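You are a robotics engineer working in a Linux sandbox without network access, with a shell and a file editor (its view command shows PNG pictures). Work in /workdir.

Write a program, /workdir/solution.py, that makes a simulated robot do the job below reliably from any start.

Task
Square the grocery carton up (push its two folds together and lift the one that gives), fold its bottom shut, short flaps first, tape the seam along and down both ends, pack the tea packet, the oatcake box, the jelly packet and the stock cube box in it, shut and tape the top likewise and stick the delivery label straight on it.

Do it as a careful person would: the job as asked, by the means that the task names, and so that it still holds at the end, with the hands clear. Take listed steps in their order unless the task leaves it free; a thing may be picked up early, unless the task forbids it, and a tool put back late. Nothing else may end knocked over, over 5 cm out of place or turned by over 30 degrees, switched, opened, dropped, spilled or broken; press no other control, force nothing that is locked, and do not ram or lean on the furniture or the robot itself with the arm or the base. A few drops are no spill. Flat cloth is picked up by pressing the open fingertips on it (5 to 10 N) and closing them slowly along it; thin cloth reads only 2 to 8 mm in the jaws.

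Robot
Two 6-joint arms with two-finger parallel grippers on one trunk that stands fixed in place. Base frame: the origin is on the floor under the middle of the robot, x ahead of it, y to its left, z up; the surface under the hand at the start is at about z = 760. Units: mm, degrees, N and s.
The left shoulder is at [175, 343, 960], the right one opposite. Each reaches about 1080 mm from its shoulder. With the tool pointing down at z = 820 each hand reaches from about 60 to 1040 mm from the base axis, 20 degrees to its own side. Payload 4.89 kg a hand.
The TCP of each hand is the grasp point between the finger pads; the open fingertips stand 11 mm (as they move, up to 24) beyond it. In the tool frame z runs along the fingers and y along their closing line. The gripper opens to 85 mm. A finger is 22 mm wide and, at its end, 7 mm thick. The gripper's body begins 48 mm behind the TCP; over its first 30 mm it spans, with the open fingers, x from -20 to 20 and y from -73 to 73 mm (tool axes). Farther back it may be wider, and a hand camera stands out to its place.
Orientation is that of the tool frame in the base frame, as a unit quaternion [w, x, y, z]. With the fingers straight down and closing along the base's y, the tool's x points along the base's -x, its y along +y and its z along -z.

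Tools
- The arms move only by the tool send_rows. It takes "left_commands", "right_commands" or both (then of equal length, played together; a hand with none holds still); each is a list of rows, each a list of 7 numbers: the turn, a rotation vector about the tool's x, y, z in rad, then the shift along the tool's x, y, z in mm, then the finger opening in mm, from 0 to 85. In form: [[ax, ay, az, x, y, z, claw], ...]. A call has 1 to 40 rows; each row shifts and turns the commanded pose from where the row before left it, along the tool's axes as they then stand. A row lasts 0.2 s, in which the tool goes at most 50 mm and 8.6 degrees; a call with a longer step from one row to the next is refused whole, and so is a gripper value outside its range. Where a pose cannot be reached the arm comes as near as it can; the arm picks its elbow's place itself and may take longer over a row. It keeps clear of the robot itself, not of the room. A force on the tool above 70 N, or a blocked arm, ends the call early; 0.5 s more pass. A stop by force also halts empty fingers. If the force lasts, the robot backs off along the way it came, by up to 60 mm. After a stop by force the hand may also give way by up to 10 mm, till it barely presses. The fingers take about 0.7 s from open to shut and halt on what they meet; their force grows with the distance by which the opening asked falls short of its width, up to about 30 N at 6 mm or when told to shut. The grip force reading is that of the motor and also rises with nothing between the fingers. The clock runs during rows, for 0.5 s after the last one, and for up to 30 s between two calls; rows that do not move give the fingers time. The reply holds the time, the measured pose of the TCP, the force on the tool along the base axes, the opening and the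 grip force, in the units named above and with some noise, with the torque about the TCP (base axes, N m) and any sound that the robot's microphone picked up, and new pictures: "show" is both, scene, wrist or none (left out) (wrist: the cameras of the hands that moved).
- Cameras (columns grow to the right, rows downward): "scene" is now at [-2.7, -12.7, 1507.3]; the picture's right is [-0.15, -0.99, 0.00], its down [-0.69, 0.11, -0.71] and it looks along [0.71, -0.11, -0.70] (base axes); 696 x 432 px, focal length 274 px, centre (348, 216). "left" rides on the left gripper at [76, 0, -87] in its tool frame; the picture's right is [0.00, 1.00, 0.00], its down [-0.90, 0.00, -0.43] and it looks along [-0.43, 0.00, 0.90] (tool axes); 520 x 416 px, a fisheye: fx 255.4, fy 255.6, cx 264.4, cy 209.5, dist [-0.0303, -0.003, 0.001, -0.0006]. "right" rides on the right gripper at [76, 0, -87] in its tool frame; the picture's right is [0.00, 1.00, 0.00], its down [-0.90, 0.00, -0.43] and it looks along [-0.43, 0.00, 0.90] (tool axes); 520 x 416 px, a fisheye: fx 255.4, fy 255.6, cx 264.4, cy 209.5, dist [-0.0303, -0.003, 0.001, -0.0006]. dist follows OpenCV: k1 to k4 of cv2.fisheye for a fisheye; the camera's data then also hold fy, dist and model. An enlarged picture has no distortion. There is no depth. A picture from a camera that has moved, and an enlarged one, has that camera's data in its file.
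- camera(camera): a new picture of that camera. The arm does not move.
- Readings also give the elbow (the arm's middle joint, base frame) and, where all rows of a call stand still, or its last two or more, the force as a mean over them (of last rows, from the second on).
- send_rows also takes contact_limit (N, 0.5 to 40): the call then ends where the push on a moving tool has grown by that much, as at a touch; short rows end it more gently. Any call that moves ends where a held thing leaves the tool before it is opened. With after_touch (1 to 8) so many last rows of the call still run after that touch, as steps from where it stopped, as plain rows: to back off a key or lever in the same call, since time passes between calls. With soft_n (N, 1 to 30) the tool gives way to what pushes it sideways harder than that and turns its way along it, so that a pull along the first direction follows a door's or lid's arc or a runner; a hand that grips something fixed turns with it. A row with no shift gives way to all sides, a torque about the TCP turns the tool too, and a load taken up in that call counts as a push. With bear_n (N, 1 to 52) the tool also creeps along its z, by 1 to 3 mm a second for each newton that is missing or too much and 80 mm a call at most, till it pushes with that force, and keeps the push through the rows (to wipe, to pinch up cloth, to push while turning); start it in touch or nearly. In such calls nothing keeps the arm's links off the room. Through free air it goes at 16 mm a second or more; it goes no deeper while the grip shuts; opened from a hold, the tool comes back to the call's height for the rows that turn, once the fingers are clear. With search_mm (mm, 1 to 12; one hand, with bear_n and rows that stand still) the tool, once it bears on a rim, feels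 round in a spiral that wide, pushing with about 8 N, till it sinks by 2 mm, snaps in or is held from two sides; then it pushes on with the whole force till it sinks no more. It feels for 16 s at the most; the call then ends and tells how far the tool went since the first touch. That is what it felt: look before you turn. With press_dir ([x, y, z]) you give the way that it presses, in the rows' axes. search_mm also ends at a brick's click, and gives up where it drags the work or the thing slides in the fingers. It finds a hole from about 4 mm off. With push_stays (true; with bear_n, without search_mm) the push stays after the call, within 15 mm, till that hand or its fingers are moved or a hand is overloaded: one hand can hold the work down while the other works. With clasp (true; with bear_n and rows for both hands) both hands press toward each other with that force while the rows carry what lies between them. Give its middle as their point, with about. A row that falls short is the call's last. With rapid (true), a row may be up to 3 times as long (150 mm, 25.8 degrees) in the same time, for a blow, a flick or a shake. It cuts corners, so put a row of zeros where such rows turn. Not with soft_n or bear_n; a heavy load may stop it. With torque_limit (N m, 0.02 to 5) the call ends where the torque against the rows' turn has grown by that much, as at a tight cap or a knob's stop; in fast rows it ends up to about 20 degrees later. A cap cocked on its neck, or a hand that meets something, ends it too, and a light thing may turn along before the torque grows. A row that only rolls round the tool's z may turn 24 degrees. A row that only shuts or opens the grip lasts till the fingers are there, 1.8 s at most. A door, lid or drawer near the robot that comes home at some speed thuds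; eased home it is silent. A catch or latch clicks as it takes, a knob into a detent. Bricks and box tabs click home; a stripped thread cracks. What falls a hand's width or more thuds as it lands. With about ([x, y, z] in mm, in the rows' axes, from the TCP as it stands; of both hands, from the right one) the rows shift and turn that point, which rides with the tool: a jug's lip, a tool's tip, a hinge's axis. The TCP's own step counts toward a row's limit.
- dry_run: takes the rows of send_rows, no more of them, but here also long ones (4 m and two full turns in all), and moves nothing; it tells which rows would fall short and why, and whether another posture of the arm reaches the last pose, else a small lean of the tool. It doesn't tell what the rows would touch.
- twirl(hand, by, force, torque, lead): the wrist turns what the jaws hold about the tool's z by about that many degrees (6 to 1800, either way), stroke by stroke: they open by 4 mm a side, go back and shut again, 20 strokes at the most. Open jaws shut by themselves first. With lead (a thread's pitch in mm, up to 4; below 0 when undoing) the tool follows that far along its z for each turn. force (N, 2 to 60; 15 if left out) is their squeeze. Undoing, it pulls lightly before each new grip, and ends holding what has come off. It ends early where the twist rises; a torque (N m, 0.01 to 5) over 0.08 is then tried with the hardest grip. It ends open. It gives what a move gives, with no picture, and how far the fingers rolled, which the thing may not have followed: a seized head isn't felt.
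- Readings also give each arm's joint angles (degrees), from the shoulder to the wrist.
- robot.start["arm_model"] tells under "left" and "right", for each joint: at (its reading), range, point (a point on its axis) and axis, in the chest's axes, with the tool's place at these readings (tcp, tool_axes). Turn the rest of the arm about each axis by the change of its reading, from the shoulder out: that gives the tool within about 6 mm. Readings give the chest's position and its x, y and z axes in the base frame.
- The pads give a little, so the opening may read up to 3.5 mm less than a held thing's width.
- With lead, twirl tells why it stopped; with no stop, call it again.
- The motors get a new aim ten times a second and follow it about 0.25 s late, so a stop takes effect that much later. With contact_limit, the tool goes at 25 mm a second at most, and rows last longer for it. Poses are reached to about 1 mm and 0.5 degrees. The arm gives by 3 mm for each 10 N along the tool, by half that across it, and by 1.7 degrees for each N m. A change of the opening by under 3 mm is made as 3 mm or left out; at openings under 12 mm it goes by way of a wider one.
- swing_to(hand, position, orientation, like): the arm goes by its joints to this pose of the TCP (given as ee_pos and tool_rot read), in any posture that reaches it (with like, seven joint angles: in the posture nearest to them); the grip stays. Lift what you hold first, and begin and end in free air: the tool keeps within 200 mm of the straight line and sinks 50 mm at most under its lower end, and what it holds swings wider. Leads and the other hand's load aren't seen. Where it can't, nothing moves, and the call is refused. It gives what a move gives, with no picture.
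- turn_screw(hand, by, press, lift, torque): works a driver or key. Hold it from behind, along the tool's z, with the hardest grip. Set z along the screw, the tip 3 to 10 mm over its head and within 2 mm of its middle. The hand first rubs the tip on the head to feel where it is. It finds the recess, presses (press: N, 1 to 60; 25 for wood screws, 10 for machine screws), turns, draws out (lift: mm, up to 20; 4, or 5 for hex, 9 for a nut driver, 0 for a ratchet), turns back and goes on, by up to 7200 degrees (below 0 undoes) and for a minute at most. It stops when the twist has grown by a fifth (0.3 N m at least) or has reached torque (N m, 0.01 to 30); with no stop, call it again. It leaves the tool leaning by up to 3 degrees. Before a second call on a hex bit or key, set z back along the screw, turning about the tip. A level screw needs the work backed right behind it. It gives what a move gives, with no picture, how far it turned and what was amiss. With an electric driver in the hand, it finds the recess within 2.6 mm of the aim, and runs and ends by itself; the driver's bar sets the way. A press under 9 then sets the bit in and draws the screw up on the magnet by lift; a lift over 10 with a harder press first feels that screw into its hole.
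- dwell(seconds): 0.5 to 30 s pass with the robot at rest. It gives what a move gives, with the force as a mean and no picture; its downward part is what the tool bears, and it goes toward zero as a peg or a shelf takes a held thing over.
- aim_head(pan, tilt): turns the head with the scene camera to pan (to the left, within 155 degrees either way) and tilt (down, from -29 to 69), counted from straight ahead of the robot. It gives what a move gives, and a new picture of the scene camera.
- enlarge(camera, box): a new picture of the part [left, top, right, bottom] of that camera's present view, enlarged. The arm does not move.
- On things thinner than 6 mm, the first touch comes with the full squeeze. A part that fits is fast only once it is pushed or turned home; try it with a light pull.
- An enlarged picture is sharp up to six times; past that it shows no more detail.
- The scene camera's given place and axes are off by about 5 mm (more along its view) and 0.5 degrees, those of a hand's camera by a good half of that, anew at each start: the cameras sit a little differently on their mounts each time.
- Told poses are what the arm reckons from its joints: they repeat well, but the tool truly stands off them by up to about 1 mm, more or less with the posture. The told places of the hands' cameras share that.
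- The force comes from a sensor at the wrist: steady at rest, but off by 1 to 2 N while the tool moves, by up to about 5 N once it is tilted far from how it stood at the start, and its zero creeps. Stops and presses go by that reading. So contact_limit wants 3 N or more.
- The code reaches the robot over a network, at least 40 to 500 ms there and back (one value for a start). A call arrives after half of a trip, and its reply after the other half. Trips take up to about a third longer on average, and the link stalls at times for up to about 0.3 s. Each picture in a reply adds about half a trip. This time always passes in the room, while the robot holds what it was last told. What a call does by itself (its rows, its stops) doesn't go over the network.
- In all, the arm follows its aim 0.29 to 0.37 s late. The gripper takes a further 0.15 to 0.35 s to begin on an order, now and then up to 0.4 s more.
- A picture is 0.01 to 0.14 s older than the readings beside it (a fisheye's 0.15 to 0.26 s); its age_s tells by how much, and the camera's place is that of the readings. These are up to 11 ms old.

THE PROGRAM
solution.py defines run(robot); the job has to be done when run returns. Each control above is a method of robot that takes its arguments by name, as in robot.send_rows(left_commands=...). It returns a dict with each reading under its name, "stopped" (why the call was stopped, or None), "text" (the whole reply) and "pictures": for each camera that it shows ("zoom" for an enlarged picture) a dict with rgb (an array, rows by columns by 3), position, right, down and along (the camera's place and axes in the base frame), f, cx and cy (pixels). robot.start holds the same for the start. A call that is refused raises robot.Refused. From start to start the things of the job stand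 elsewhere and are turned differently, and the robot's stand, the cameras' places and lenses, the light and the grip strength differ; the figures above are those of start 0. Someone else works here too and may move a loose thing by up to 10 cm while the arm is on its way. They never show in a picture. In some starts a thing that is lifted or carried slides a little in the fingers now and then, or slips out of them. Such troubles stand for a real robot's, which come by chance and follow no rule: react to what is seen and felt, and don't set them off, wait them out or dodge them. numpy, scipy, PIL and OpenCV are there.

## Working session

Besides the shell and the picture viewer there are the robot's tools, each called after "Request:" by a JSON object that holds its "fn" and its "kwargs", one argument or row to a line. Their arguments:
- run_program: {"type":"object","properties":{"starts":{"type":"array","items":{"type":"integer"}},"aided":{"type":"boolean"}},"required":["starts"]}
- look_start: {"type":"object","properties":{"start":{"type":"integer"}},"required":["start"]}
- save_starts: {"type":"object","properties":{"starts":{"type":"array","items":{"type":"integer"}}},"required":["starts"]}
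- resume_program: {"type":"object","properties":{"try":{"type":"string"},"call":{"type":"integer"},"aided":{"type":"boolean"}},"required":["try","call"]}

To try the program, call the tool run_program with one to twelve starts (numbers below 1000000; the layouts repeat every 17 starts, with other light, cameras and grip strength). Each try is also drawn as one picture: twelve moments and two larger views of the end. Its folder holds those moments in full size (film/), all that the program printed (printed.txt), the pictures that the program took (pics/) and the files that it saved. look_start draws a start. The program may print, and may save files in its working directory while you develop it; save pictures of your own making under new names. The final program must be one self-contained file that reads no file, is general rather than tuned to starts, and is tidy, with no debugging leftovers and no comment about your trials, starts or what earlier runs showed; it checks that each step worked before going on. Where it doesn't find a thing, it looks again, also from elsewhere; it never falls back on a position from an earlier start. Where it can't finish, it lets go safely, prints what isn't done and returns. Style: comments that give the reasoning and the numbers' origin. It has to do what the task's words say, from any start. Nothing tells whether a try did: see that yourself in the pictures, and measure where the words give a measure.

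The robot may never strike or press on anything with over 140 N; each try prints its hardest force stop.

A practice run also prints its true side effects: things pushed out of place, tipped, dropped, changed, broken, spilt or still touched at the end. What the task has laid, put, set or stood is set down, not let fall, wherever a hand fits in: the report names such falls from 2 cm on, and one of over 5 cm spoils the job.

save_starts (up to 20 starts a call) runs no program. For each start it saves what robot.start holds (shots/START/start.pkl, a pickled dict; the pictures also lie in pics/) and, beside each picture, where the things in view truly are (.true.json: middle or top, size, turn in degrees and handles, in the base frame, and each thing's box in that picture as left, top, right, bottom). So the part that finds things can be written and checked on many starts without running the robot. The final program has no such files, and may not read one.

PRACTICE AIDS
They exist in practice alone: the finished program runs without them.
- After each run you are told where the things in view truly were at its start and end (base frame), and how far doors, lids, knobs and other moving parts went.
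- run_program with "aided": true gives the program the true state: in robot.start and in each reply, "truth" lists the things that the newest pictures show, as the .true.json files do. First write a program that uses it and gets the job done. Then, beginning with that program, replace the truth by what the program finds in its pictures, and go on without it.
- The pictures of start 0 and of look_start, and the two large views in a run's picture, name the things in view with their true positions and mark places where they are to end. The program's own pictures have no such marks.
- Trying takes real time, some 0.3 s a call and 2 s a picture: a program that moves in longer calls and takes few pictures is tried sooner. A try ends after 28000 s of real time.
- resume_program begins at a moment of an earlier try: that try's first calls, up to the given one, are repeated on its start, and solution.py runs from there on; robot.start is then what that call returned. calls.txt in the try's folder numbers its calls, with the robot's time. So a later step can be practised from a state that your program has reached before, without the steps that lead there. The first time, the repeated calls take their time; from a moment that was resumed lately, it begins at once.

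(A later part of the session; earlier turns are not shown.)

```bash
cd /workdir; ls dev runs
```

```text
dev:
base0.py
c1.py
clear.py
core.py
dbg.py
e1.py
e10.py
e11.py
e12.py
e13.py
e14.py
e2.py
e3.py
e4.py
e5.py
e6.py
e7.py
e8.py
e9.py
geo.py
log.sh
mk.sh
mont.py

runs:
002_start7
003_start0
004_start0
005_start0
006_start0
007_start0
008_start0
009_start0
010_start0
011_start0
012_start0
013_start0
014_start0
015_start0
016_start0
017_start0
018_start0
019_start0
020_start0
021_start0
022_start0
023_start0
024_start0
025_start0
026_start0
027_start0
028_start0
```

```bash
cd /workdir/dev; cat core.py; cat dbg.py
```

```text
import math

import cv2
import numpy as np
from scipy.spatial.transform import Rotation

HANDS = ("left", "right")
UP = np.array([0.0, 0.0, 1.0])


def vec(*a):
    return np.array(a, float)


def unit(v):
    v = np.asarray(v, float)
    return v / np.linalg.norm(v)


def turn(axis, degrees):
    return Rotation.from_rotvec(unit(axis) * math.radians(degrees)).as_matrix()


def frame(z, y=None, x=None):
    """Tool orientation with the fingers along z and the closing line (or the camera's side) as near y (or x) as can be."""
    z = unit(z)
    if y is None:
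        y = np.cross(z, x)
    y = np.asarray(y, float)
    y = unit(y - z * (y @ z))
    return np.column_stack([np.cross(y, z), y, z])


def angle_between(Ra, Rb):
    return math.degrees(np.linalg.norm(Rotation.from_matrix(Ra.T @ Rb).as_rotvec()))


def tip_reach(opening):
    """How far the fingertips stand beyond the TCP: 11 mm open, 24 mm shut, on the arc of the 57 mm links."""
    return 24.0 - 56.9 + math.sqrt(57.15 ** 2 - (opening / 2 - 5.2) ** 2)


DOWN = frame([0, 0, -1], y=[0, 1, 0])


class Arm:
    """Forward and inverse kinematics from the model that the robot gives at the start."""

    def __init__(self, start, hand):
        m = start["arm_model"][hand]
        chest = np.array(start["chest position"], float)
        self.live = [i for i, a in enumerate(m["axis"]) if np.linalg.norm(a) > 0.5]
        self.at = np.array(m["at"], float)[self.live]
        self.range = np.array(m["range"], float)[self.live]
        self.point = np.array(m["point"], float)[self.live] + chest
        self.axis = np.array([unit(m["axis"][i]) for i in self.live])
        self.tcp = np.array(m["tcp"], float) + chest
        self.tool = Rotation.from_matrix(np.array(m["tool_axes"], float).T).as_matrix()

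    def forward(self, q):
        turns = Rotation.from_rotvec(self.axis * np.radians(q - self.at)[:, None]).as_matrix()
        R, t = np.eye(3), np.zeros(3)
        points, axes = [], []
        for p, a, Ri in zip(self.point, self.axis, turns):
            points.append(R @ p + t)
            axes.append(R @ a)
            t = t + R @ (p - Ri @ p)
            R = R @ Ri
        return R @ self.tcp + t, R @ self.tool, np.array(points), np.array(axes)

    def inverse(self, p, R, q):
        """Joint angles for a pose, followed from q; None if there are none near."""
        q = np.array(q, float)
        for _ in range(60):
            p0, R0, points, axes = self.forward(q)
            err = np.r_[(p - p0) / 300, Rotation.from_matrix(R @ R0.T).as_rotvec()]
            if np.linalg.norm(err) < 1e-3:
                return q
            J = np.vstack([np.cross(axes, p0 - points).T / 300, axes.T])
            step = np.linalg.solve(J.T @ J + 1e-4 * np.eye(6), J.T @ err)
            q += np.degrees(step * min(1.0, 0.3 / np.abs(step).max()))
        return None


class Rig:
    """Moves the hands through poses given in the base frame."""

    def __init__(self, robot):
        self.robot = robot
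        self.now = robot.start
        self.aim = {h: self.pose(h) for h in HANDS}
        self.claw = {h: min(85.0, max(0.0, self.now[h + "_width"])) for h in HANDS}

    def pose(self, hand):
        w, x, y, z = self.now[hand + "_tool_rot"]
        return np.array(self.now[hand + "_ee_pos"], float), Rotation.from_quat([x, y, z, w]).as_matrix()

    def force(self, hand):
        return np.array(self.now[hand + "_ft_force"], float)

    def width(self, hand):
        return float(self.now[hand + "_width"])

    def settle(self, hands=HANDS):
        for h in hands:
            self.aim[h] = self.pose(h)

    def move(self, left=None, right=None, step=45.0, spin=8.0, **options):
        """Each hand's list holds (position, orientation[, opening]); the lists are played point by point together."""
        paths = {h: list(p) for h, p in zip(HANDS, (left, right)) if p}
        rows = {h: [] for h in paths}
        for k in range(max(len(p) for p in paths.values())):
            legs, n = {}, 1
            for h, path in paths.items():
                goal = path[min(k, len(path) - 1)]
                p, R = self.aim[h]
                if len(goal) > 2:
                    self.claw[h] = float(goal[2])
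                legs[h] = np.asarray(goal[0], float) - p, Rotation.from_matrix(R.T @ goal[1]).as_rotvec()
                n = max(n, math.ceil(np.linalg.norm(legs[h][0]) / step - 1e-6),
                        math.ceil(math.degrees(np.linalg.norm(legs[h][1])) / spin - 1e-6))
            for h, (shift, rotvec) in legs.items():
                p, R = self.aim[h]
                for _ in range(n):
                    rows[h].append([*(rotvec / n).tolist(), *(R.T @ shift / n).tolist(), self.claw[h]])
                    R = R @ Rotation.from_rotvec(rotvec / n).as_matrix()
                self.aim[h] = p + shift, R
        total = len(next(iter(rows.values())))
        for i in range(0, total, 40):
            self.now = self.robot.send_rows(**{h + "_commands": r[i:i + 40] for h, r in rows.items()}, **options)
            if self.now["stopped"]:
                self.settle()
                break
        return self.now["stopped"]

import json
np.set_printoptions(precision=1, suppress=True, linewidth=200)
def st(g, tag='', hands=HANDS):
    s = tag + ' t=%.0f' % g.now['t']
    for h in hands:
        p, R = g.pose(h)
        s += ' | %s %s e%s a%.1f F%s w%.1f' % (h[0], p, p - g.aim[h][0], angle_between(R, g.aim[h][1]), g.force(h), g.width(h))
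    if g.now['stopped']: s += ' STOP ' + str(g.now['stopped'])[:60]
    print(s)
    tx = g.now['text']
    if 'short' in tx or 'reach' in tx: print('   TEXT', [l for l in tx.splitlines() if 'short' in l or 'reach' in l])
def truth(r):
    return {t['name'].replace('grocery carton ', ''): t for t in r.get('truth', [])}
def tr(r, extra=()):
    T = truth(r); out = []
    for n in sorted(T):
        t = T[n]
        if 'now' in t: out.append('%s=%.0f' % (''.join(w[0] for w in n.split()), t['now']))
        elif n == 'grocery carton' or n == 'inside' or any(e in n for e in extra):
            out.append('%s %s y%s t%s' % (n[:8], t.get('centre', t.get('top')), t.get('yaw'), t.get('tilt')))
    print('   truth:', '; '.join(out)); return T
def shot(g, box=(230, 130, 430, 260), extra=()):
    r = g.robot.enlarge(camera='scene', box=list(box))
    return tr(r, extra)
def blind(g):
    try: g.robot.aim_head(pan=120, tilt=-20)
    except Exception: pass
def sd(a): return math.sin(math.radians(a))
def cd(a): return math.cos(math.radians(a))
_log = []
_print = print
def print(*a):
    _log.append(' '.join(str(x) for x in a))
    with open('log.txt', 'a') as f: f.write(_log[-1] + '\n')
import pickle, os
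class Counted:
    """counts calls so that checkpoints can name the call to resume from"""
    def __init__(s, robot, n=0): s._r = robot; s.n = n; s.start = robot.start; s.Refused = robot.Refused
    def __getattr__(s, name):
        f = getattr(s._r, name)
        def call(**kw):
            s.n += 1
            return f(**kw)
        return call
def ck(g, name, **state):
    pickle.dump(dict(n=g.robot.n, aim=g.aim, claw=g.claw, **state), open('ck_%s.pkl' % name, 'wb'))
    print('CHECKPOINT', name, g.robot.n)
def resume(robot, run, name):
    s = pickle.load(open('/workdir/runs/%s/ck_%s.pkl' % (run, name), 'rb'))
    g = Rig(Counted(robot, s['n'])); g.aim = s['aim']; g.claw = s['claw']
    return g, s
def rawtruth(g, box=(230, 130, 430, 260)):
    return truth(g.robot.enlarge(camera='scene', box=list(box)))
CAM_AT = vec(76, 0, -87); CAM_AX = np.column_stack([vec(0, 1, 0), unit([-0.9, 0, -0.43]), unit([-0.43, 0, 0.9])])
def look_pose(eye, target, side):
    al = unit(np.asarray(target, float) - eye); dn = -np.asarray(side, float); dn = unit(dn - al * (dn @ al))
    R = np.column_stack([np.cross(dn, al), dn, al]) @ CAM_AX.T
    R = Rotation.from_matrix(R).as_matrix()
    return np.asarray(eye, float) - R @ CAM_AT, R
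def zoom(g, hand, target, half=90, name=None, flip=True):
    p, R = g.pose(hand); d = CAM_AX.T @ (R.T @ (np.asarray(target, float) - p) - CAM_AT)
    th = math.acos(d[2] / np.linalg.norm(d)); r = 255.4 * th * (1 - 0.03 * th * th); e = unit(d[:2] + 1e-9)
    u, v = 264.4 + r * e[0], 209.5 + r * e[1]
    u = min(max(u, half), 519 - half); v = min(max(v, half * 0.8), 415 - half * 0.8)
    r = g.robot.enlarge(camera=hand, box=[int(u - half), int(v - half * 0.8), int(u + half), int(v + half * 0.8)])
    if name:
        im = r['pictures']['zoom']['rgb']
        cv2.imwrite(name + '.png', np.ascontiguousarray((im[::-1, ::-1] if flip else im)[:, :, ::-1]))
    return r
def joints(g, h): return np.array(g.now[h + '_joint angles'])
def mom(g, h): return np.array(g.now[h + '_moment']).round(2).tolist()

def standing(g):
    T = rawtruth(g); t = T['grocery carton'] if 'grocery carton' in T else None
    i = T['inside']; U = turn(UP, i['yaw']) @ vec(1, 0, 0)
    if U[1] > 0: U = -U
    V = np.cross(UP, U); c = np.array(i['top'], float)
    print('standing', c, i['yaw'], ' '.join('%s=%.1f' % (''.join(w[0] for w in n.split()), t['now']) for n, t in sorted(T.items()) if 'now' in t))
    return c, U, V
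def both(g, ps, **kw):
    l, r = zip(*ps); return g.move(left=l, right=r, **kw)
def gun_in_hand(g):
    r = g.robot.camera(camera='right'); t = truth(r)['red tape gun']; p, R = g.pose('right')
    ce, ha = R.T @ (np.array(t['centre']) - p), R.T @ (np.array(t['handles'][0]) - p)
    d = math.degrees(math.atan2(ce[2] - ha[2], ce[0] - ha[0]))
    Rg = turn([0, 1, 0], -d) @ np.diag([1., -1, -1]); ha[1] = 0
    print('gun in hand: delta %.1f handle' % d, ha)
    return ha - Rg @ vec(-236, 33, 0), Rg
def gun_hand(inh, o, RG, op=0):
    R = RG @ inh[1].T
    return (o - R @ inh[0], R, op)
```

```bash
cd /workdir/dev; for f in e3 e4 e7 e10; do echo "#### $f"; cat $f.py; done
```

```text
#### e3

def flat_pose(g):
    T = rawtruth(g); t = T['left wall']; a = unit(t['axis']); W = -a; U = np.cross(W, UP)
    T2 = T['inside']; U = turn(UP, T2['yaw']) @ vec(1, 0, 0); W = np.cross(UP, U)
    C = np.array(T2['top']) + 44.3 * W; C[2] = 0
    return C, U, W, T['left wall']['now'] if 'left wall' in T else 180 - T['back wall']['now']
def run(robot):
    g = Rig(Counted(robot))
    C = vec(750, 15, 0); yaw = -96
    U = turn(UP, yaw) @ vec(1, 0, 0); W = np.cross(UP, U)
    P = lambda u, w, z: C + U * u + W * w + UP * z
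    op = 50
    def L(u, z, tilt):
        R = frame(-UP * cd(tilt) + U * sd(tilt), x=-U)
        return (P(u, 0, z + 22 * sd(tilt)) - R[:, 2] * tip_reach(op) + R[:, 0] * 11, R, op)
    def Rr(u, z, tilt=25):
        R = frame(-UP * cd(tilt) - U * sd(tilt), x=-U)
        return (P(u, -5, z + 22 * sd(tilt)) - R[:, 2] * tip_reach(op) - R[:, 0] * 11, R, op)
    g.move(right=[Rr(296, 950), Rr(300, 772, 0)])
    for tl in (0, 7, 15, 25, 35):
        g.move(right=[Rr(300, 765, tl)] * 2); g.move(right=[Rr(300, 752, tl)], step=1, contact_limit=3)
        print(tl, 'low corner z', (g.pose('right')[0] - Rr(300, 0, tl)[0])[2], g.force('right'))
    g.move(right=[Rr(300, 765)])
    g.move(left=[L(-75, 950, 0), L(-75, 780, 0)], right=[Rr(296, 950)]); st(g)
    g.move(left=[L(-75, 755, 0)], step=3, contact_limit=4); st(g, 'land')
    p, R = g.aim['left']; d = U * 14 - W * 15
    g.move(left=[(p - UP * 3, R)] * 2 + [(p - UP * 3 + d, R)] * 3 + [(p + UP * 10 + d, R)], step=10); st(g, 'drag')
    C, U, W, _ = flat_pose(g); print(C, U)
    g.move(left=[L(-125, 780, 7)] * 2 + [L(-125, 760, 7)], right=[Rr(296, 850)] * 2 + [Rr(296, 760)]); st(g)
    g.move(right=[Rr(270, 760)], step=2, contact_limit=5); st(g, 'push')
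    u0 = (g.pose('right')[0] - Rr(0, 769)[0]) @ U; print('u0', u0)
    def both(b):
        sh = min(90, 170 * (1 - cd(b)))
        pre = np.interp(b, [2, 12, 30], [8, 8, 2])
        tl = np.interp(b, [2, 20, 50, 95], [7, 7, 12, 35])
        return L(-125 + sh + 20 * sd(tl) * 0, 760, tl), Rr(u0 - pre - 170 + 170 * cd(b) + sh, 760 + 170 * (sd(b) - sd(2)) + np.interp(b, [2, 10], [0, 3]))
    prev = 2
    g.move(right=[both(2)[1]]); st(g, 'pre')
    for a in (6, 10, 20, 40, 70, 100, 70, 40, 25):
        ls, rs = zip(*[both(b) for b in np.linspace(prev, a, 5)[1:]]); prev = a
        g.move(left=ls, right=rs, step=10); st(g, str(a)); shot(g)
        if np.linalg.norm(g.force('right')) > 25: return
    g.move(right=[(g.aim['right'][0] + U * 15, g.aim['right'][1])], left=[(g.aim['left'][0] - U * 3, g.aim['left'][1]), (g.aim['left'][0] + UP * 150, g.aim['left'][1])]); st(g, 'away')
    shot(g)
    ck(g, 'a')
#### e4

def lying_pose(g):
    T = rawtruth(g)
    T2 = T['inside']; U = turn(UP, T2['yaw']) @ vec(1, 0, 0); W = np.cross(UP, U)
    C = np.array(T2['top']) + 44.3 * W; C[2] = 0
    a = T['left wall']['now'] if 'left wall' in T else 180 - T['back wall']['now']
    print('lying', C, T2['yaw'], a)
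    return C, U, W, a
def run(robot):
    g = Rig(Counted(robot, 31)); g.claw = dict(left=50, right=50)
    U = turn(UP, -95) @ vec(1, 0, 0)
    p0, R0 = g.aim['right']
    g.move(right=[(p0 + 170 * (U * (cd(b) - cd(100)) + UP * (sd(b) - sd(100))), R0) for b in np.linspace(100, 48, 12)], step=12); st(g); lying_pose(g)
    p0, R0 = g.aim['right']; p1, R1 = g.aim['left']
    g.move(right=[(p0 + U * 35 - UP * 10, R0)], step=4); st(g); lying_pose(g)
    g.move(left=[(p1 - U * 10, R1), (p1 - U * 20 + UP * 150, R1)]); st(g)
    C, U, W, a0 = lying_pose(g)
    P = lambda u, w, z: C + U * u + W * w + UP * z
    op = 50
    RP = frame(W * sd(50) - UP * cd(50), y=-U)
    def L(u, w, z): return (P(u, w, z) - RP[:, 2] * tip_reach(op) - RP[:, 0] * 11, RP, op)
    def Rr(b, sh, gap=0):
        R = frame(-UP, x=-U)
        if b < 90: u, z = 120 + 170 * cd(b) + 3.5 * sd(b), 763.5 + 170 * sd(b) - 20
        else: u, z = 120 + 150 * cd(b) + 3.5 * sd(b), 763.5 + 150 * sd(b) - 3.5 * cd(b)
        return (P(u + sh + gap, 0, z) - R[:, 2] * tip_reach(op) - R[:, 0] * 11, R, op)
    g.move(left=[L(20, -200, 900), L(20, -165, 772)] + [L(20, -129, 772)] * 2, right=[Rr(a0, 0, 25), Rr(a0, 0, 8)]); st(g)
    g.move(left=[L(20, -129, 755)], step=2, contact_limit=4); st(g, 'land')
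    z0 = (g.pose('left')[0] - L(20, -129, 0)[0])[2]; print(z0)
    g.move(left=[L(20, -129, z0 - 5)] * 2); st(g, 'pin'); shot(g)
    ls, rs = [], []
    for b in np.linspace(a0, 90, 10):
        sh = 0
        ls.append(L(20 + sh, -129, z0 - 5)); rs.append(Rr(b, sh))
    g.move(left=ls, right=rs, step=12); st(g, '90'); C0 = C
    C, U, W, a = lying_pose(g); ck(g, 'b')
    prev = 90
    for top in (90, 105, 120, 130, 140, 150):
        g.move(right=[Rr(b, 0) for b in np.linspace(prev, top, 8)[1:]] , step=12); st(g, 'top%d' % top); lying_pose(g)
        prev = top - 62
        g.move(right=[Rr(b, 0) for b in np.linspace(top, prev, 16)[1:]] , step=12); st(g, 'back', ['right']); _, _, _, a = lying_pose(g)
        if a > 88: break
    ck(g, 'c')
#### e7

def run(robot):
    g, s = resume(robot, '013_start0', 'c')
    T2 = dict(yaw=-94); U = turn(UP, T2['yaw']) @ vec(1, 0, 0); W = np.cross(UP, U)
    C = vec(734.2, -76.1, 0)
    P = lambda u, w, z: C + U * u + W * w + UP * z
    def Rr(b):
        R = frame(-UP, x=-U)
        if b < 90: u, z = 120 + 170 * cd(b) + 3.5 * sd(b), 763.5 + 170 * sd(b) - 20
        else: u, z = 120 + 150 * cd(b) + 3.5 * sd(b), 763.5 + 150 * sd(b) - 3.5 * cd(b)
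        return (P(u, 0, z) - R[:, 2] * tip_reach(50) - R[:, 0] * 11, R, 50)
    g.move(right=[Rr(b) for b in np.linspace(126, 56, 16)], step=12); st(g); tr(g.now)
    p, R = g.aim['left']; q, Q = g.aim['right']
    g.move(left=[(p + UP * 25, R), (p + UP * 40 - W * 80, R)], right=[(q + U * 20, Q), (q + U * 40 + UP * 80, Q)]); st(g)
    T = shot(g); a0 = T['left wall']['now'] if 'left wall' in T else 180 - T['back wall']['now']
    def hands(c, B, a, back=0, op=0, s=110):
        e = B @ vec(cd(a), sd(a), 0); n = B @ vec(sd(a), -cd(a), 0)
        R = frame(B[:, 2], x=-e)
        return [(c + k * (120 * B[:, 0] + 1.75 * n) + (s - 85) * e - (122 + back) * B[:, 2], R, op) for k in (-1, 1)]
    B0 = np.column_stack([U, UP, W]); print(np.linalg.det(B0))
    B0 = np.column_stack([U, UP, W])
    c0 = P(85 * cd(a0), 0, 763.5 + 85 * sd(a0))
    def go(ps, **kw):
        l, r = zip(*ps); return g.move(left=l, right=r, **kw)
    l, r = hands(c0, B0, a0, 80, 50)
    g.move(left=[(l[0] + UP * 30, l[1]), l], right=[(r[0] + UP * 130 + U * 50, turn(U, 30) @ DOWN), r]); st(g, 'before')
    go([hands(c0, B0, a0, 0, 50)] * 2, step=15); st(g, 'in'); shot(g)
    go([hands(c0, B0, a0, 0, 0)]); go([hands(c0, B0, a0, 0, 0)] * 2); st(g, 'shut'); shot(g)
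    ck(g, 'a', c0=c0, B0=B0, a0=a0)
    c1 = vec(720, -80, 940); U1 = vec(0, -1, 0)
    B1 = turn(UP, -90 - T2['yaw']) @ turn(U, -90) @ B0; print(B1)
    go([hands(c0 + UP * 30, B0, a0)] * 2, step=10); st(g, 'lifted')
    go([hands(c0 + UP * 60, B0, 90)] * 2, step=10); st(g, 'square'); shot(g)
    go([hands(c1, turn(UP, (-90 - T2['yaw']) * k) @ turn(U, -90 * k) @ B0, 90) for k in np.linspace(0, 1, 13)]); st(g, 'turned'); shot(g)
    go([hands(c1 - UP * 35, B1, 90)] * 2); st(g)
    go([hands(c1 - UP * 50, B1, 90)], step=2, contact_limit=4); st(g, 'down'); shot(g)
    c2 = (g.pose('left')[0] + g.pose('right')[0]) / 2 - (hands(vec(0, 0, 0), B1, 90)[0][0] + hands(vec(0, 0, 0), B1, 90)[1][0]) / 2; print(c2)
    ck(g, 'b', c2=c2, B1=B1)
    go([hands(c2, B1, 90, 0, 50)]); st(g, 'open'); shot(g)
    go([hands(c2, B1, 90, 80, 50)] * 2); st(g, 'up'); shot(g); print(rawtruth(g))
    ck(g, 'c', c2=c2, B1=B1)
#### e10

def run(robot):
    g, s = resume(robot, '018_start0', 'a'); g.settle()
    U = turn(UP, -87) @ vec(1, 0, 0); V = np.cross(UP, U); c = vec(726.5, -74, 0); top = 946.5
    def S(th, gap=0, d=70, op=30):
        out = []; lean = np.interp(th, [110, 160], [15, 0])
        for k in (-1, 1):
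            o = k * U
            R = frame(-UP * cd(lean) - o * sd(lean), x=o)
            e = UP * cd(th) - o * sd(th); n = o * cd(th) + UP * sd(th)
            p = c + o * 121.75 + UP * (top - 3.5) + e * d + n * (1.75 + gap)
            tip = p + R[:, 0] * 11 if th < 90 - lean else p - R[:, 0] * 11 - e * 22
            out.append((tip - R[:, 2] * tip_reach(op), R, op))
        return out
    both(g, [S(t) for t in np.linspace(65, 130, 8)], step=12); st(g)
    for mx in (138, 146, 154, 162, 170):
        stop = both(g, [S(mx)] * 2, step=3, contact_limit=8); st(g, 'max%d' % mx); shot(g, (270, 130, 390, 230))
        if stop: break
    both(g, [S(t) for t in np.linspace(mx - 5, 65, 12)], step=12); st(g); shot(g, (270, 130, 390, 230))
    ck(g, 'a')
```

```bash
cd /workdir/dev; for f in e9 e12 e14; do echo "#### $f"; cat $f.py; done; cat clear.py c1.py; cat mk.sh log.sh
```

```text
#### e9

def run(robot):
    g, s = resume(robot, '020_start0', 'a'); g.settle()
    U = turn(UP, -86.5) @ vec(1, 0, 0); V = np.cross(UP, U); c = vec(726.5, -74, 0); top = 946.5
    P = lambda u, v, z: c + U * u + V * v + UP * z
    both(g, [[(g.aim[h][0] + UP * 100, g.aim[h][1], 0) for h in HANDS]])
    def Lf(th, gap=0, d=70, lean=30):
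        out = []
        for k in (-1, 1):
            R = frame(-UP * cd(lean) - k * U * sd(lean), x=-V); o = k * V
            e = UP * cd(th) - o * sd(th); n = o * cd(th) + UP * sd(th)
            p = c + o * 86.75 + UP * top + e * d + n * (1.75 + gap)
            tip = p + o * 11 + R[:, 1] * 7 * np.sign(R[2, 1])
            out.append((tip - R[:, 2] * tip_reach(0), R, 0))
        return out
    l, r = Lf(0, 15)
    both(g, [[(l[0] + UP * 70, l[1], 0), (r[0] + UP * 70, r[1], 0)], Lf(0, 15)]); st(g); shot(g, (270, 130, 390, 230))
    prev = 0
    for mx in (45, 75, 90, 96, 104):
        stop = both(g, [Lf(t) for t in np.linspace(prev, mx, 6)], step=5, contact_limit=14); st(g, 'max%d' % mx); shot(g, (270, 130, 390, 230)); prev = mx
        if stop and mx < 80: return
        if stop: prev = 88; break
    both(g, [Lf(t) for t in np.linspace(prev, 30, 10)], step=12); st(g, 'back'); shot(g, (270, 130, 390, 230))
    both(g, [[(g.aim[h][0] + UP * 60 + k * U * 60, g.aim[h][1], 0) for k, h in zip((-1, 1), HANDS)]])
    ck(g, 'a')
    TG = np.diag([1., -1, -1]); grip = vec(-178, 38, 5)
    def hand(o, RG, op=0): return (o + RG @ grip, RG @ TG, op)
    p, R = hand(vec(899.5, -450, 789), turn(UP, -1))[:2]
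    def H(z, u=-85, op=66, lean=25):
        R = frame(-UP * cd(lean) + U * sd(lean), x=-U)
        return (P(u, 0, z) - R[:, 0] * 11 - R[:, 2] * tip_reach(op), R, op)
    g.move(right=[(vec(680, -400, 1100), turn(UP, -85) @ DOWN, 50), (p + UP * 150, R, 50), (p + UP * 40, R, 50)], left=[H(1060)]); st(g)
    g.move(right=[(p, R, 50)], step=10, contact_limit=8)
    g.move(right=[(p, R, 0)]); g.move(right=[(p, R, 0)] * 3); st(g, 'grip')
    g.move(right=[(p + UP * 30, R)], step=10)
    g.move(left=[H(1010), H(960)], step=10); st(g, 'hold'); shot(g, (270, 130, 390, 230))
    for z in (950, 945, 940, 936):
        g.move(left=[H(z)] * 3, step=4); st(g, 'hold%d' % z, ['left']); shot(g, (270, 130, 390, 230))
        if g.force('left')[2] > 27: break
    def G(u, z, h):
        a = -UP * cd(h) + U * sd(h); cc = -V
        return hand(P(u, 0, z), np.column_stack([a, np.cross(cc, a), cc]))
    g.move(right=[(vec(640, -430, 1100), R), (vec(640, -430, 1120), turn(UP, 90) @ R), G(200, 950, -45), G(150, 890, -45), G(150, 890, -45)]); st(g, 'ready'); print(joints(g, 'right'))
    shot(g, (250, 100, 450, 250), ['gun'])
    ck(g, 'b')
#### e12

def run(robot):
    g, s = resume(robot, '022_start0', 'b'); g.settle(['right'])
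    U = turn(UP, -84) @ vec(1, 0, 0); V = np.cross(UP, U); c = vec(727.3, -73, 0); top = 948.25
    P = lambda u, v, z: c + U * u + V * v + UP * z
    inh = gun_in_hand(g)
    def G(u, z, h):
        a = -UP * cd(h) + U * sd(h); cc = -V
        return gun_hand(inh, P(u, 0, z), np.column_stack([a, np.cross(cc, a), cc]))
    g.move(left=[(g.aim['left'][0] + UP * 2, g.aim['left'][1])], right=[G(145, 890, -55)]); st(g)
    u0 = 136; pre = 4
    g.move(right=[G(u0 - pre, 890, -55)] * 3, step=3); st(g, 'press'); print(mom(g, 'right'))
    g.move(right=[G(u0 - pre, 915, -55)], step=4); st(g, 'up'); print(mom(g, 'right'))
    g.move(right=[G(u0 - pre, top - 3, -55)], step=4); st(g, 'up'); print(mom(g, 'right')); shot(g, (310, 140, 410, 220), ['gun', 'tape'])
    def arc(a):
        r = 12.5 - np.interp(a, [0, 30, 90], [pre, -2, -2])
        return G(u0 - 13.5 + r * cd(a), top + r * sd(a), -55 + a * 0.55)
    for a0 in (0, 30, 60):
        g.move(right=[arc(a) for a in np.linspace(a0, a0 + 30, 4)], step=4); st(g, 'corner'); print(mom(g, 'right'))
    g.move(right=[G(108, top + 14, -5)] * 2, step=6); st(g, 'in'); print(mom(g, 'right'))
    g.move(right=[G(108, top + 9.5, -5)] * 2, step=6); st(g, 'press'); print(mom(g, 'right'))
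    for u in (90, 60, 10):
        g.move(right=[G(u, top + 9.5, -5)], step=6); st(g, 'top%d' % u); print(mom(g, 'right'))
        if g.width('right') > 25: break
    shot(g, (290, 140, 410, 230), ['gun', 'tape']); g.robot.camera(camera='left')
    ck(g, 'a', inh=inh)
#### e14

def run(robot):
    g, s = resume(robot, '027_start0', 'a'); inh = s['inh']
    U = turn(UP, -84) @ vec(1, 0, 0); V = np.cross(UP, U); c = vec(727.3, -73, 0); top = 948.25
    P = lambda u, v, z: c + U * u + V * v + UP * z
    def G(u, z, h):
        a = -UP * cd(h) + U * sd(h); cc = -V
        return gun_hand(inh, P(u, 0, z), np.column_stack([a, np.cross(cc, a), cc]))
    B = (280, 140, 400, 230)
    g.move(right=[G(10, top + 8, -5)])
    p, R = g.aim['left']
    g.move(left=[(p + UP * 30, R), (p + UP * 50 - U * 100, R)], step=15); st(g, 'left off'); shot(g, B)
    g.move(left=[look_pose(vec(560, 330, 900), P(-123, 0, 930), -UP)]); st(g, 'view')
    for u in (-50, -110):
        g.move(right=[G(u, top + 8, -5)], step=6); st(g, 'top%d' % u); print(mom(g, 'right'))
    shot(g, B)
    ck(g, 'a', inh=inh)
    def arc(a):
        r = 12.5 - np.interp(a, [0, 30, 90], [3, -1, 0])
        return G(-123 - r * sd(a), top - 2 + r * cd(a), -5 + a * 0.65)
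    g.move(right=[arc(a) for a in np.linspace(0, 90, 10)], step=4); st(g, 'corner'); print(mom(g, 'right'))
    tr(zoom(g, 'left', P(-123, 0, 930), 60, 'z0'))
    g.move(right=[G(-134, top - 55, 55)], step=4); st(g, 'down'); tr(zoom(g, 'left', P(-123, 0, 930), 60, 'z1'))
    ck(g, 'b', inh=inh)
    g.move(right=[G(-134, top - 55, 42)], step=4); st(g, 'tilt'); tr(zoom(g, 'left', P(-123, 0, 930), 60, 'z2'))
    g.move(right=[G(-136, top - 55, 28)], step=4); st(g, 'tilt'); tr(zoom(g, 'left', P(-123, 0, 930), 60, 'z3'))
    g.move(right=[G(-160, top - 55, 28)], step=4); st(g, 'off'); tr(zoom(g, 'left', P(-123, 0, 930), 60, 'z4'))
    g.move(right=[G(-200, top - 25, 28)], step=8); st(g, 'off'); tr(zoom(g, 'left', P(-123, 0, 930), 80, 'z5'))
import pickle, numpy as np, math
exec(open('/workdir/dev/core.py').read())
np.set_printoptions(precision=0, suppress=True, linewidth=200)
S0 = pickle.load(open('/workdir/shots/0/start.pkl', 'rb'))
AR = {h: Arm(S0, h) for h in HANDS}
def sd(a): return math.sin(math.radians(a))
def cd(a): return math.cos(math.radians(a))
def seg(a, b, r, name): return [(a + (b - a) * t, r, name) for t in np.linspace(0, 1, max(2, int(np.linalg.norm(b - a) / 15)))]
def body(h, q):
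    p, R, P, A = AR[h].forward(q); z = R[:, 2]; wc = p - 242 * z
    lat = unit(P[4] - P[3]); d5 = unit(wc - P[4])
    s = seg(P[2], P[3], 42, 'fore') + seg(P[3] - lat * 15, P[4], 44, 'w1') + seg(P[4] - d5 * 15, wc, 44, 'w2') + seg(wc - z * 15, p - 125 * z, 42, 'w3')
    s += seg(P[2] - lat * 10, P[2] + lat * 135, 60, 'elbow') + seg(P[1], P[2] + lat * 130, 55, 'upper')
    s += seg(p + R @ vec(0, -55, -50), p + R @ vec(0, 55, -50), 22, 'knuckle') + seg(p + R @ vec(0, 0, 10), p + R @ vec(0, 0, -100), 20, 'finger')
    s += [(p + R @ vec(82, 0, -104), 24, 'cam'), (p + R @ vec(-40, 0, -104), 24, 'block')]
    return s
def gunbody(o, RG):
    return seg(o + RG @ vec(-290, 33, 0), o + RG @ vec(-165, 33, 0), 19, 'handle') + [(o + RG @ vec(-106, 60, 0), 60, 'roll'), (o, 28, 'roller')]
def gap(a, b):
    Pa = np.array([x[0] for x in a]); Pb = np.array([x[0] for x in b])
    D = np.linalg.norm(Pa[:, None] - Pb[None], axis=2) - np.array([x[1] for x in a])[:, None] - np.array([x[1] for x in b])[None]
    i, j = np.unravel_index(D.argmin(), D.shape); return '%4.0f %s-%s' % (D[i, j], a[i][2], b[j][2])
def ik(h, p, R, q0=None):
    A = AR[h]; q = A.at.copy() if q0 is None else q0
    p0, R0 = A.forward(q)[:2]; rv = Rotation.from_matrix(R0.T @ R).as_rotvec()
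    for t in np.linspace(0, 1, 12)[1:]:
        q = A.inverse(p0 + (p - p0) * t, R0 @ Rotation.from_rotvec(rv * t).as_matrix(), q)
        if q is None: return None
    return q
from clear import *
U = vec(0, -1, 0); V = vec(1, 0, 0)
for top in (948, 864):
  for c in (vec(720, -74, 0),):
    P = lambda u, v, z: c + U * u + V * v + UP * z
    def G(u, z, h):
        a = -UP * cd(h) + U * sd(h); RG = np.column_stack([a, np.cross(-V, a), -V]); o = P(u, 0, z)
        return o, RG, o + RG @ vec(-178, 33, 5), RG @ np.diag([1., -1, -1])
    for name, (u, v, R) in dict(vert=(40, 0, frame(-UP, x=-V)), vertR=(90, 0, frame(-UP, x=-V)), vertfar=(40, 55, frame(-UP, x=-V)), far20=(40, 55, frame(-UP * cd(15) - V * sd(15), x=-V)), 
          right20=(60, 0, frame(-UP * cd(20) - U * sd(20), x=-V)), left20=(90, 0, frame(-UP * cd(20) + U * sd(20), x=-V))).items():
        ql = ik('left', P(u, v, top + 22), R)
        if ql is None: print(top, name, 'no ik'); continue
        out = []
        for gu, gz, h in ((-110, 10, 55), (-136, 0, 60), (-136, -50, 55), (-136, -50, 35), (-110, 10, 70)):
            o, RG, p, Rt = G(gu, top + gz, h); qr = ik('right', p, Rt)
            out.append(gap(body('left', ql), gunbody(o, RG)) + '/' + gap(body('left', ql), body('right', qr)))
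        print(top, name, ql, out)
    print(qr)
#!/bin/bash
# usage: mk.sh file...   -> solution.py
cd /workdir/dev; cat "$@" > ../solution.py; python3 -m py_compile ../solution.py
#!/bin/bash
cd /workdir; d=$(ls -d runs/* | sort -V | tail -1); echo $d; cat $d/log.txt | sed 's/inside[^;]*; //; s/  */ /g; s/\[ /[/g; s/\.0\b//g' | tail -${1:-200}; tail -5 $d/printed.txt
```

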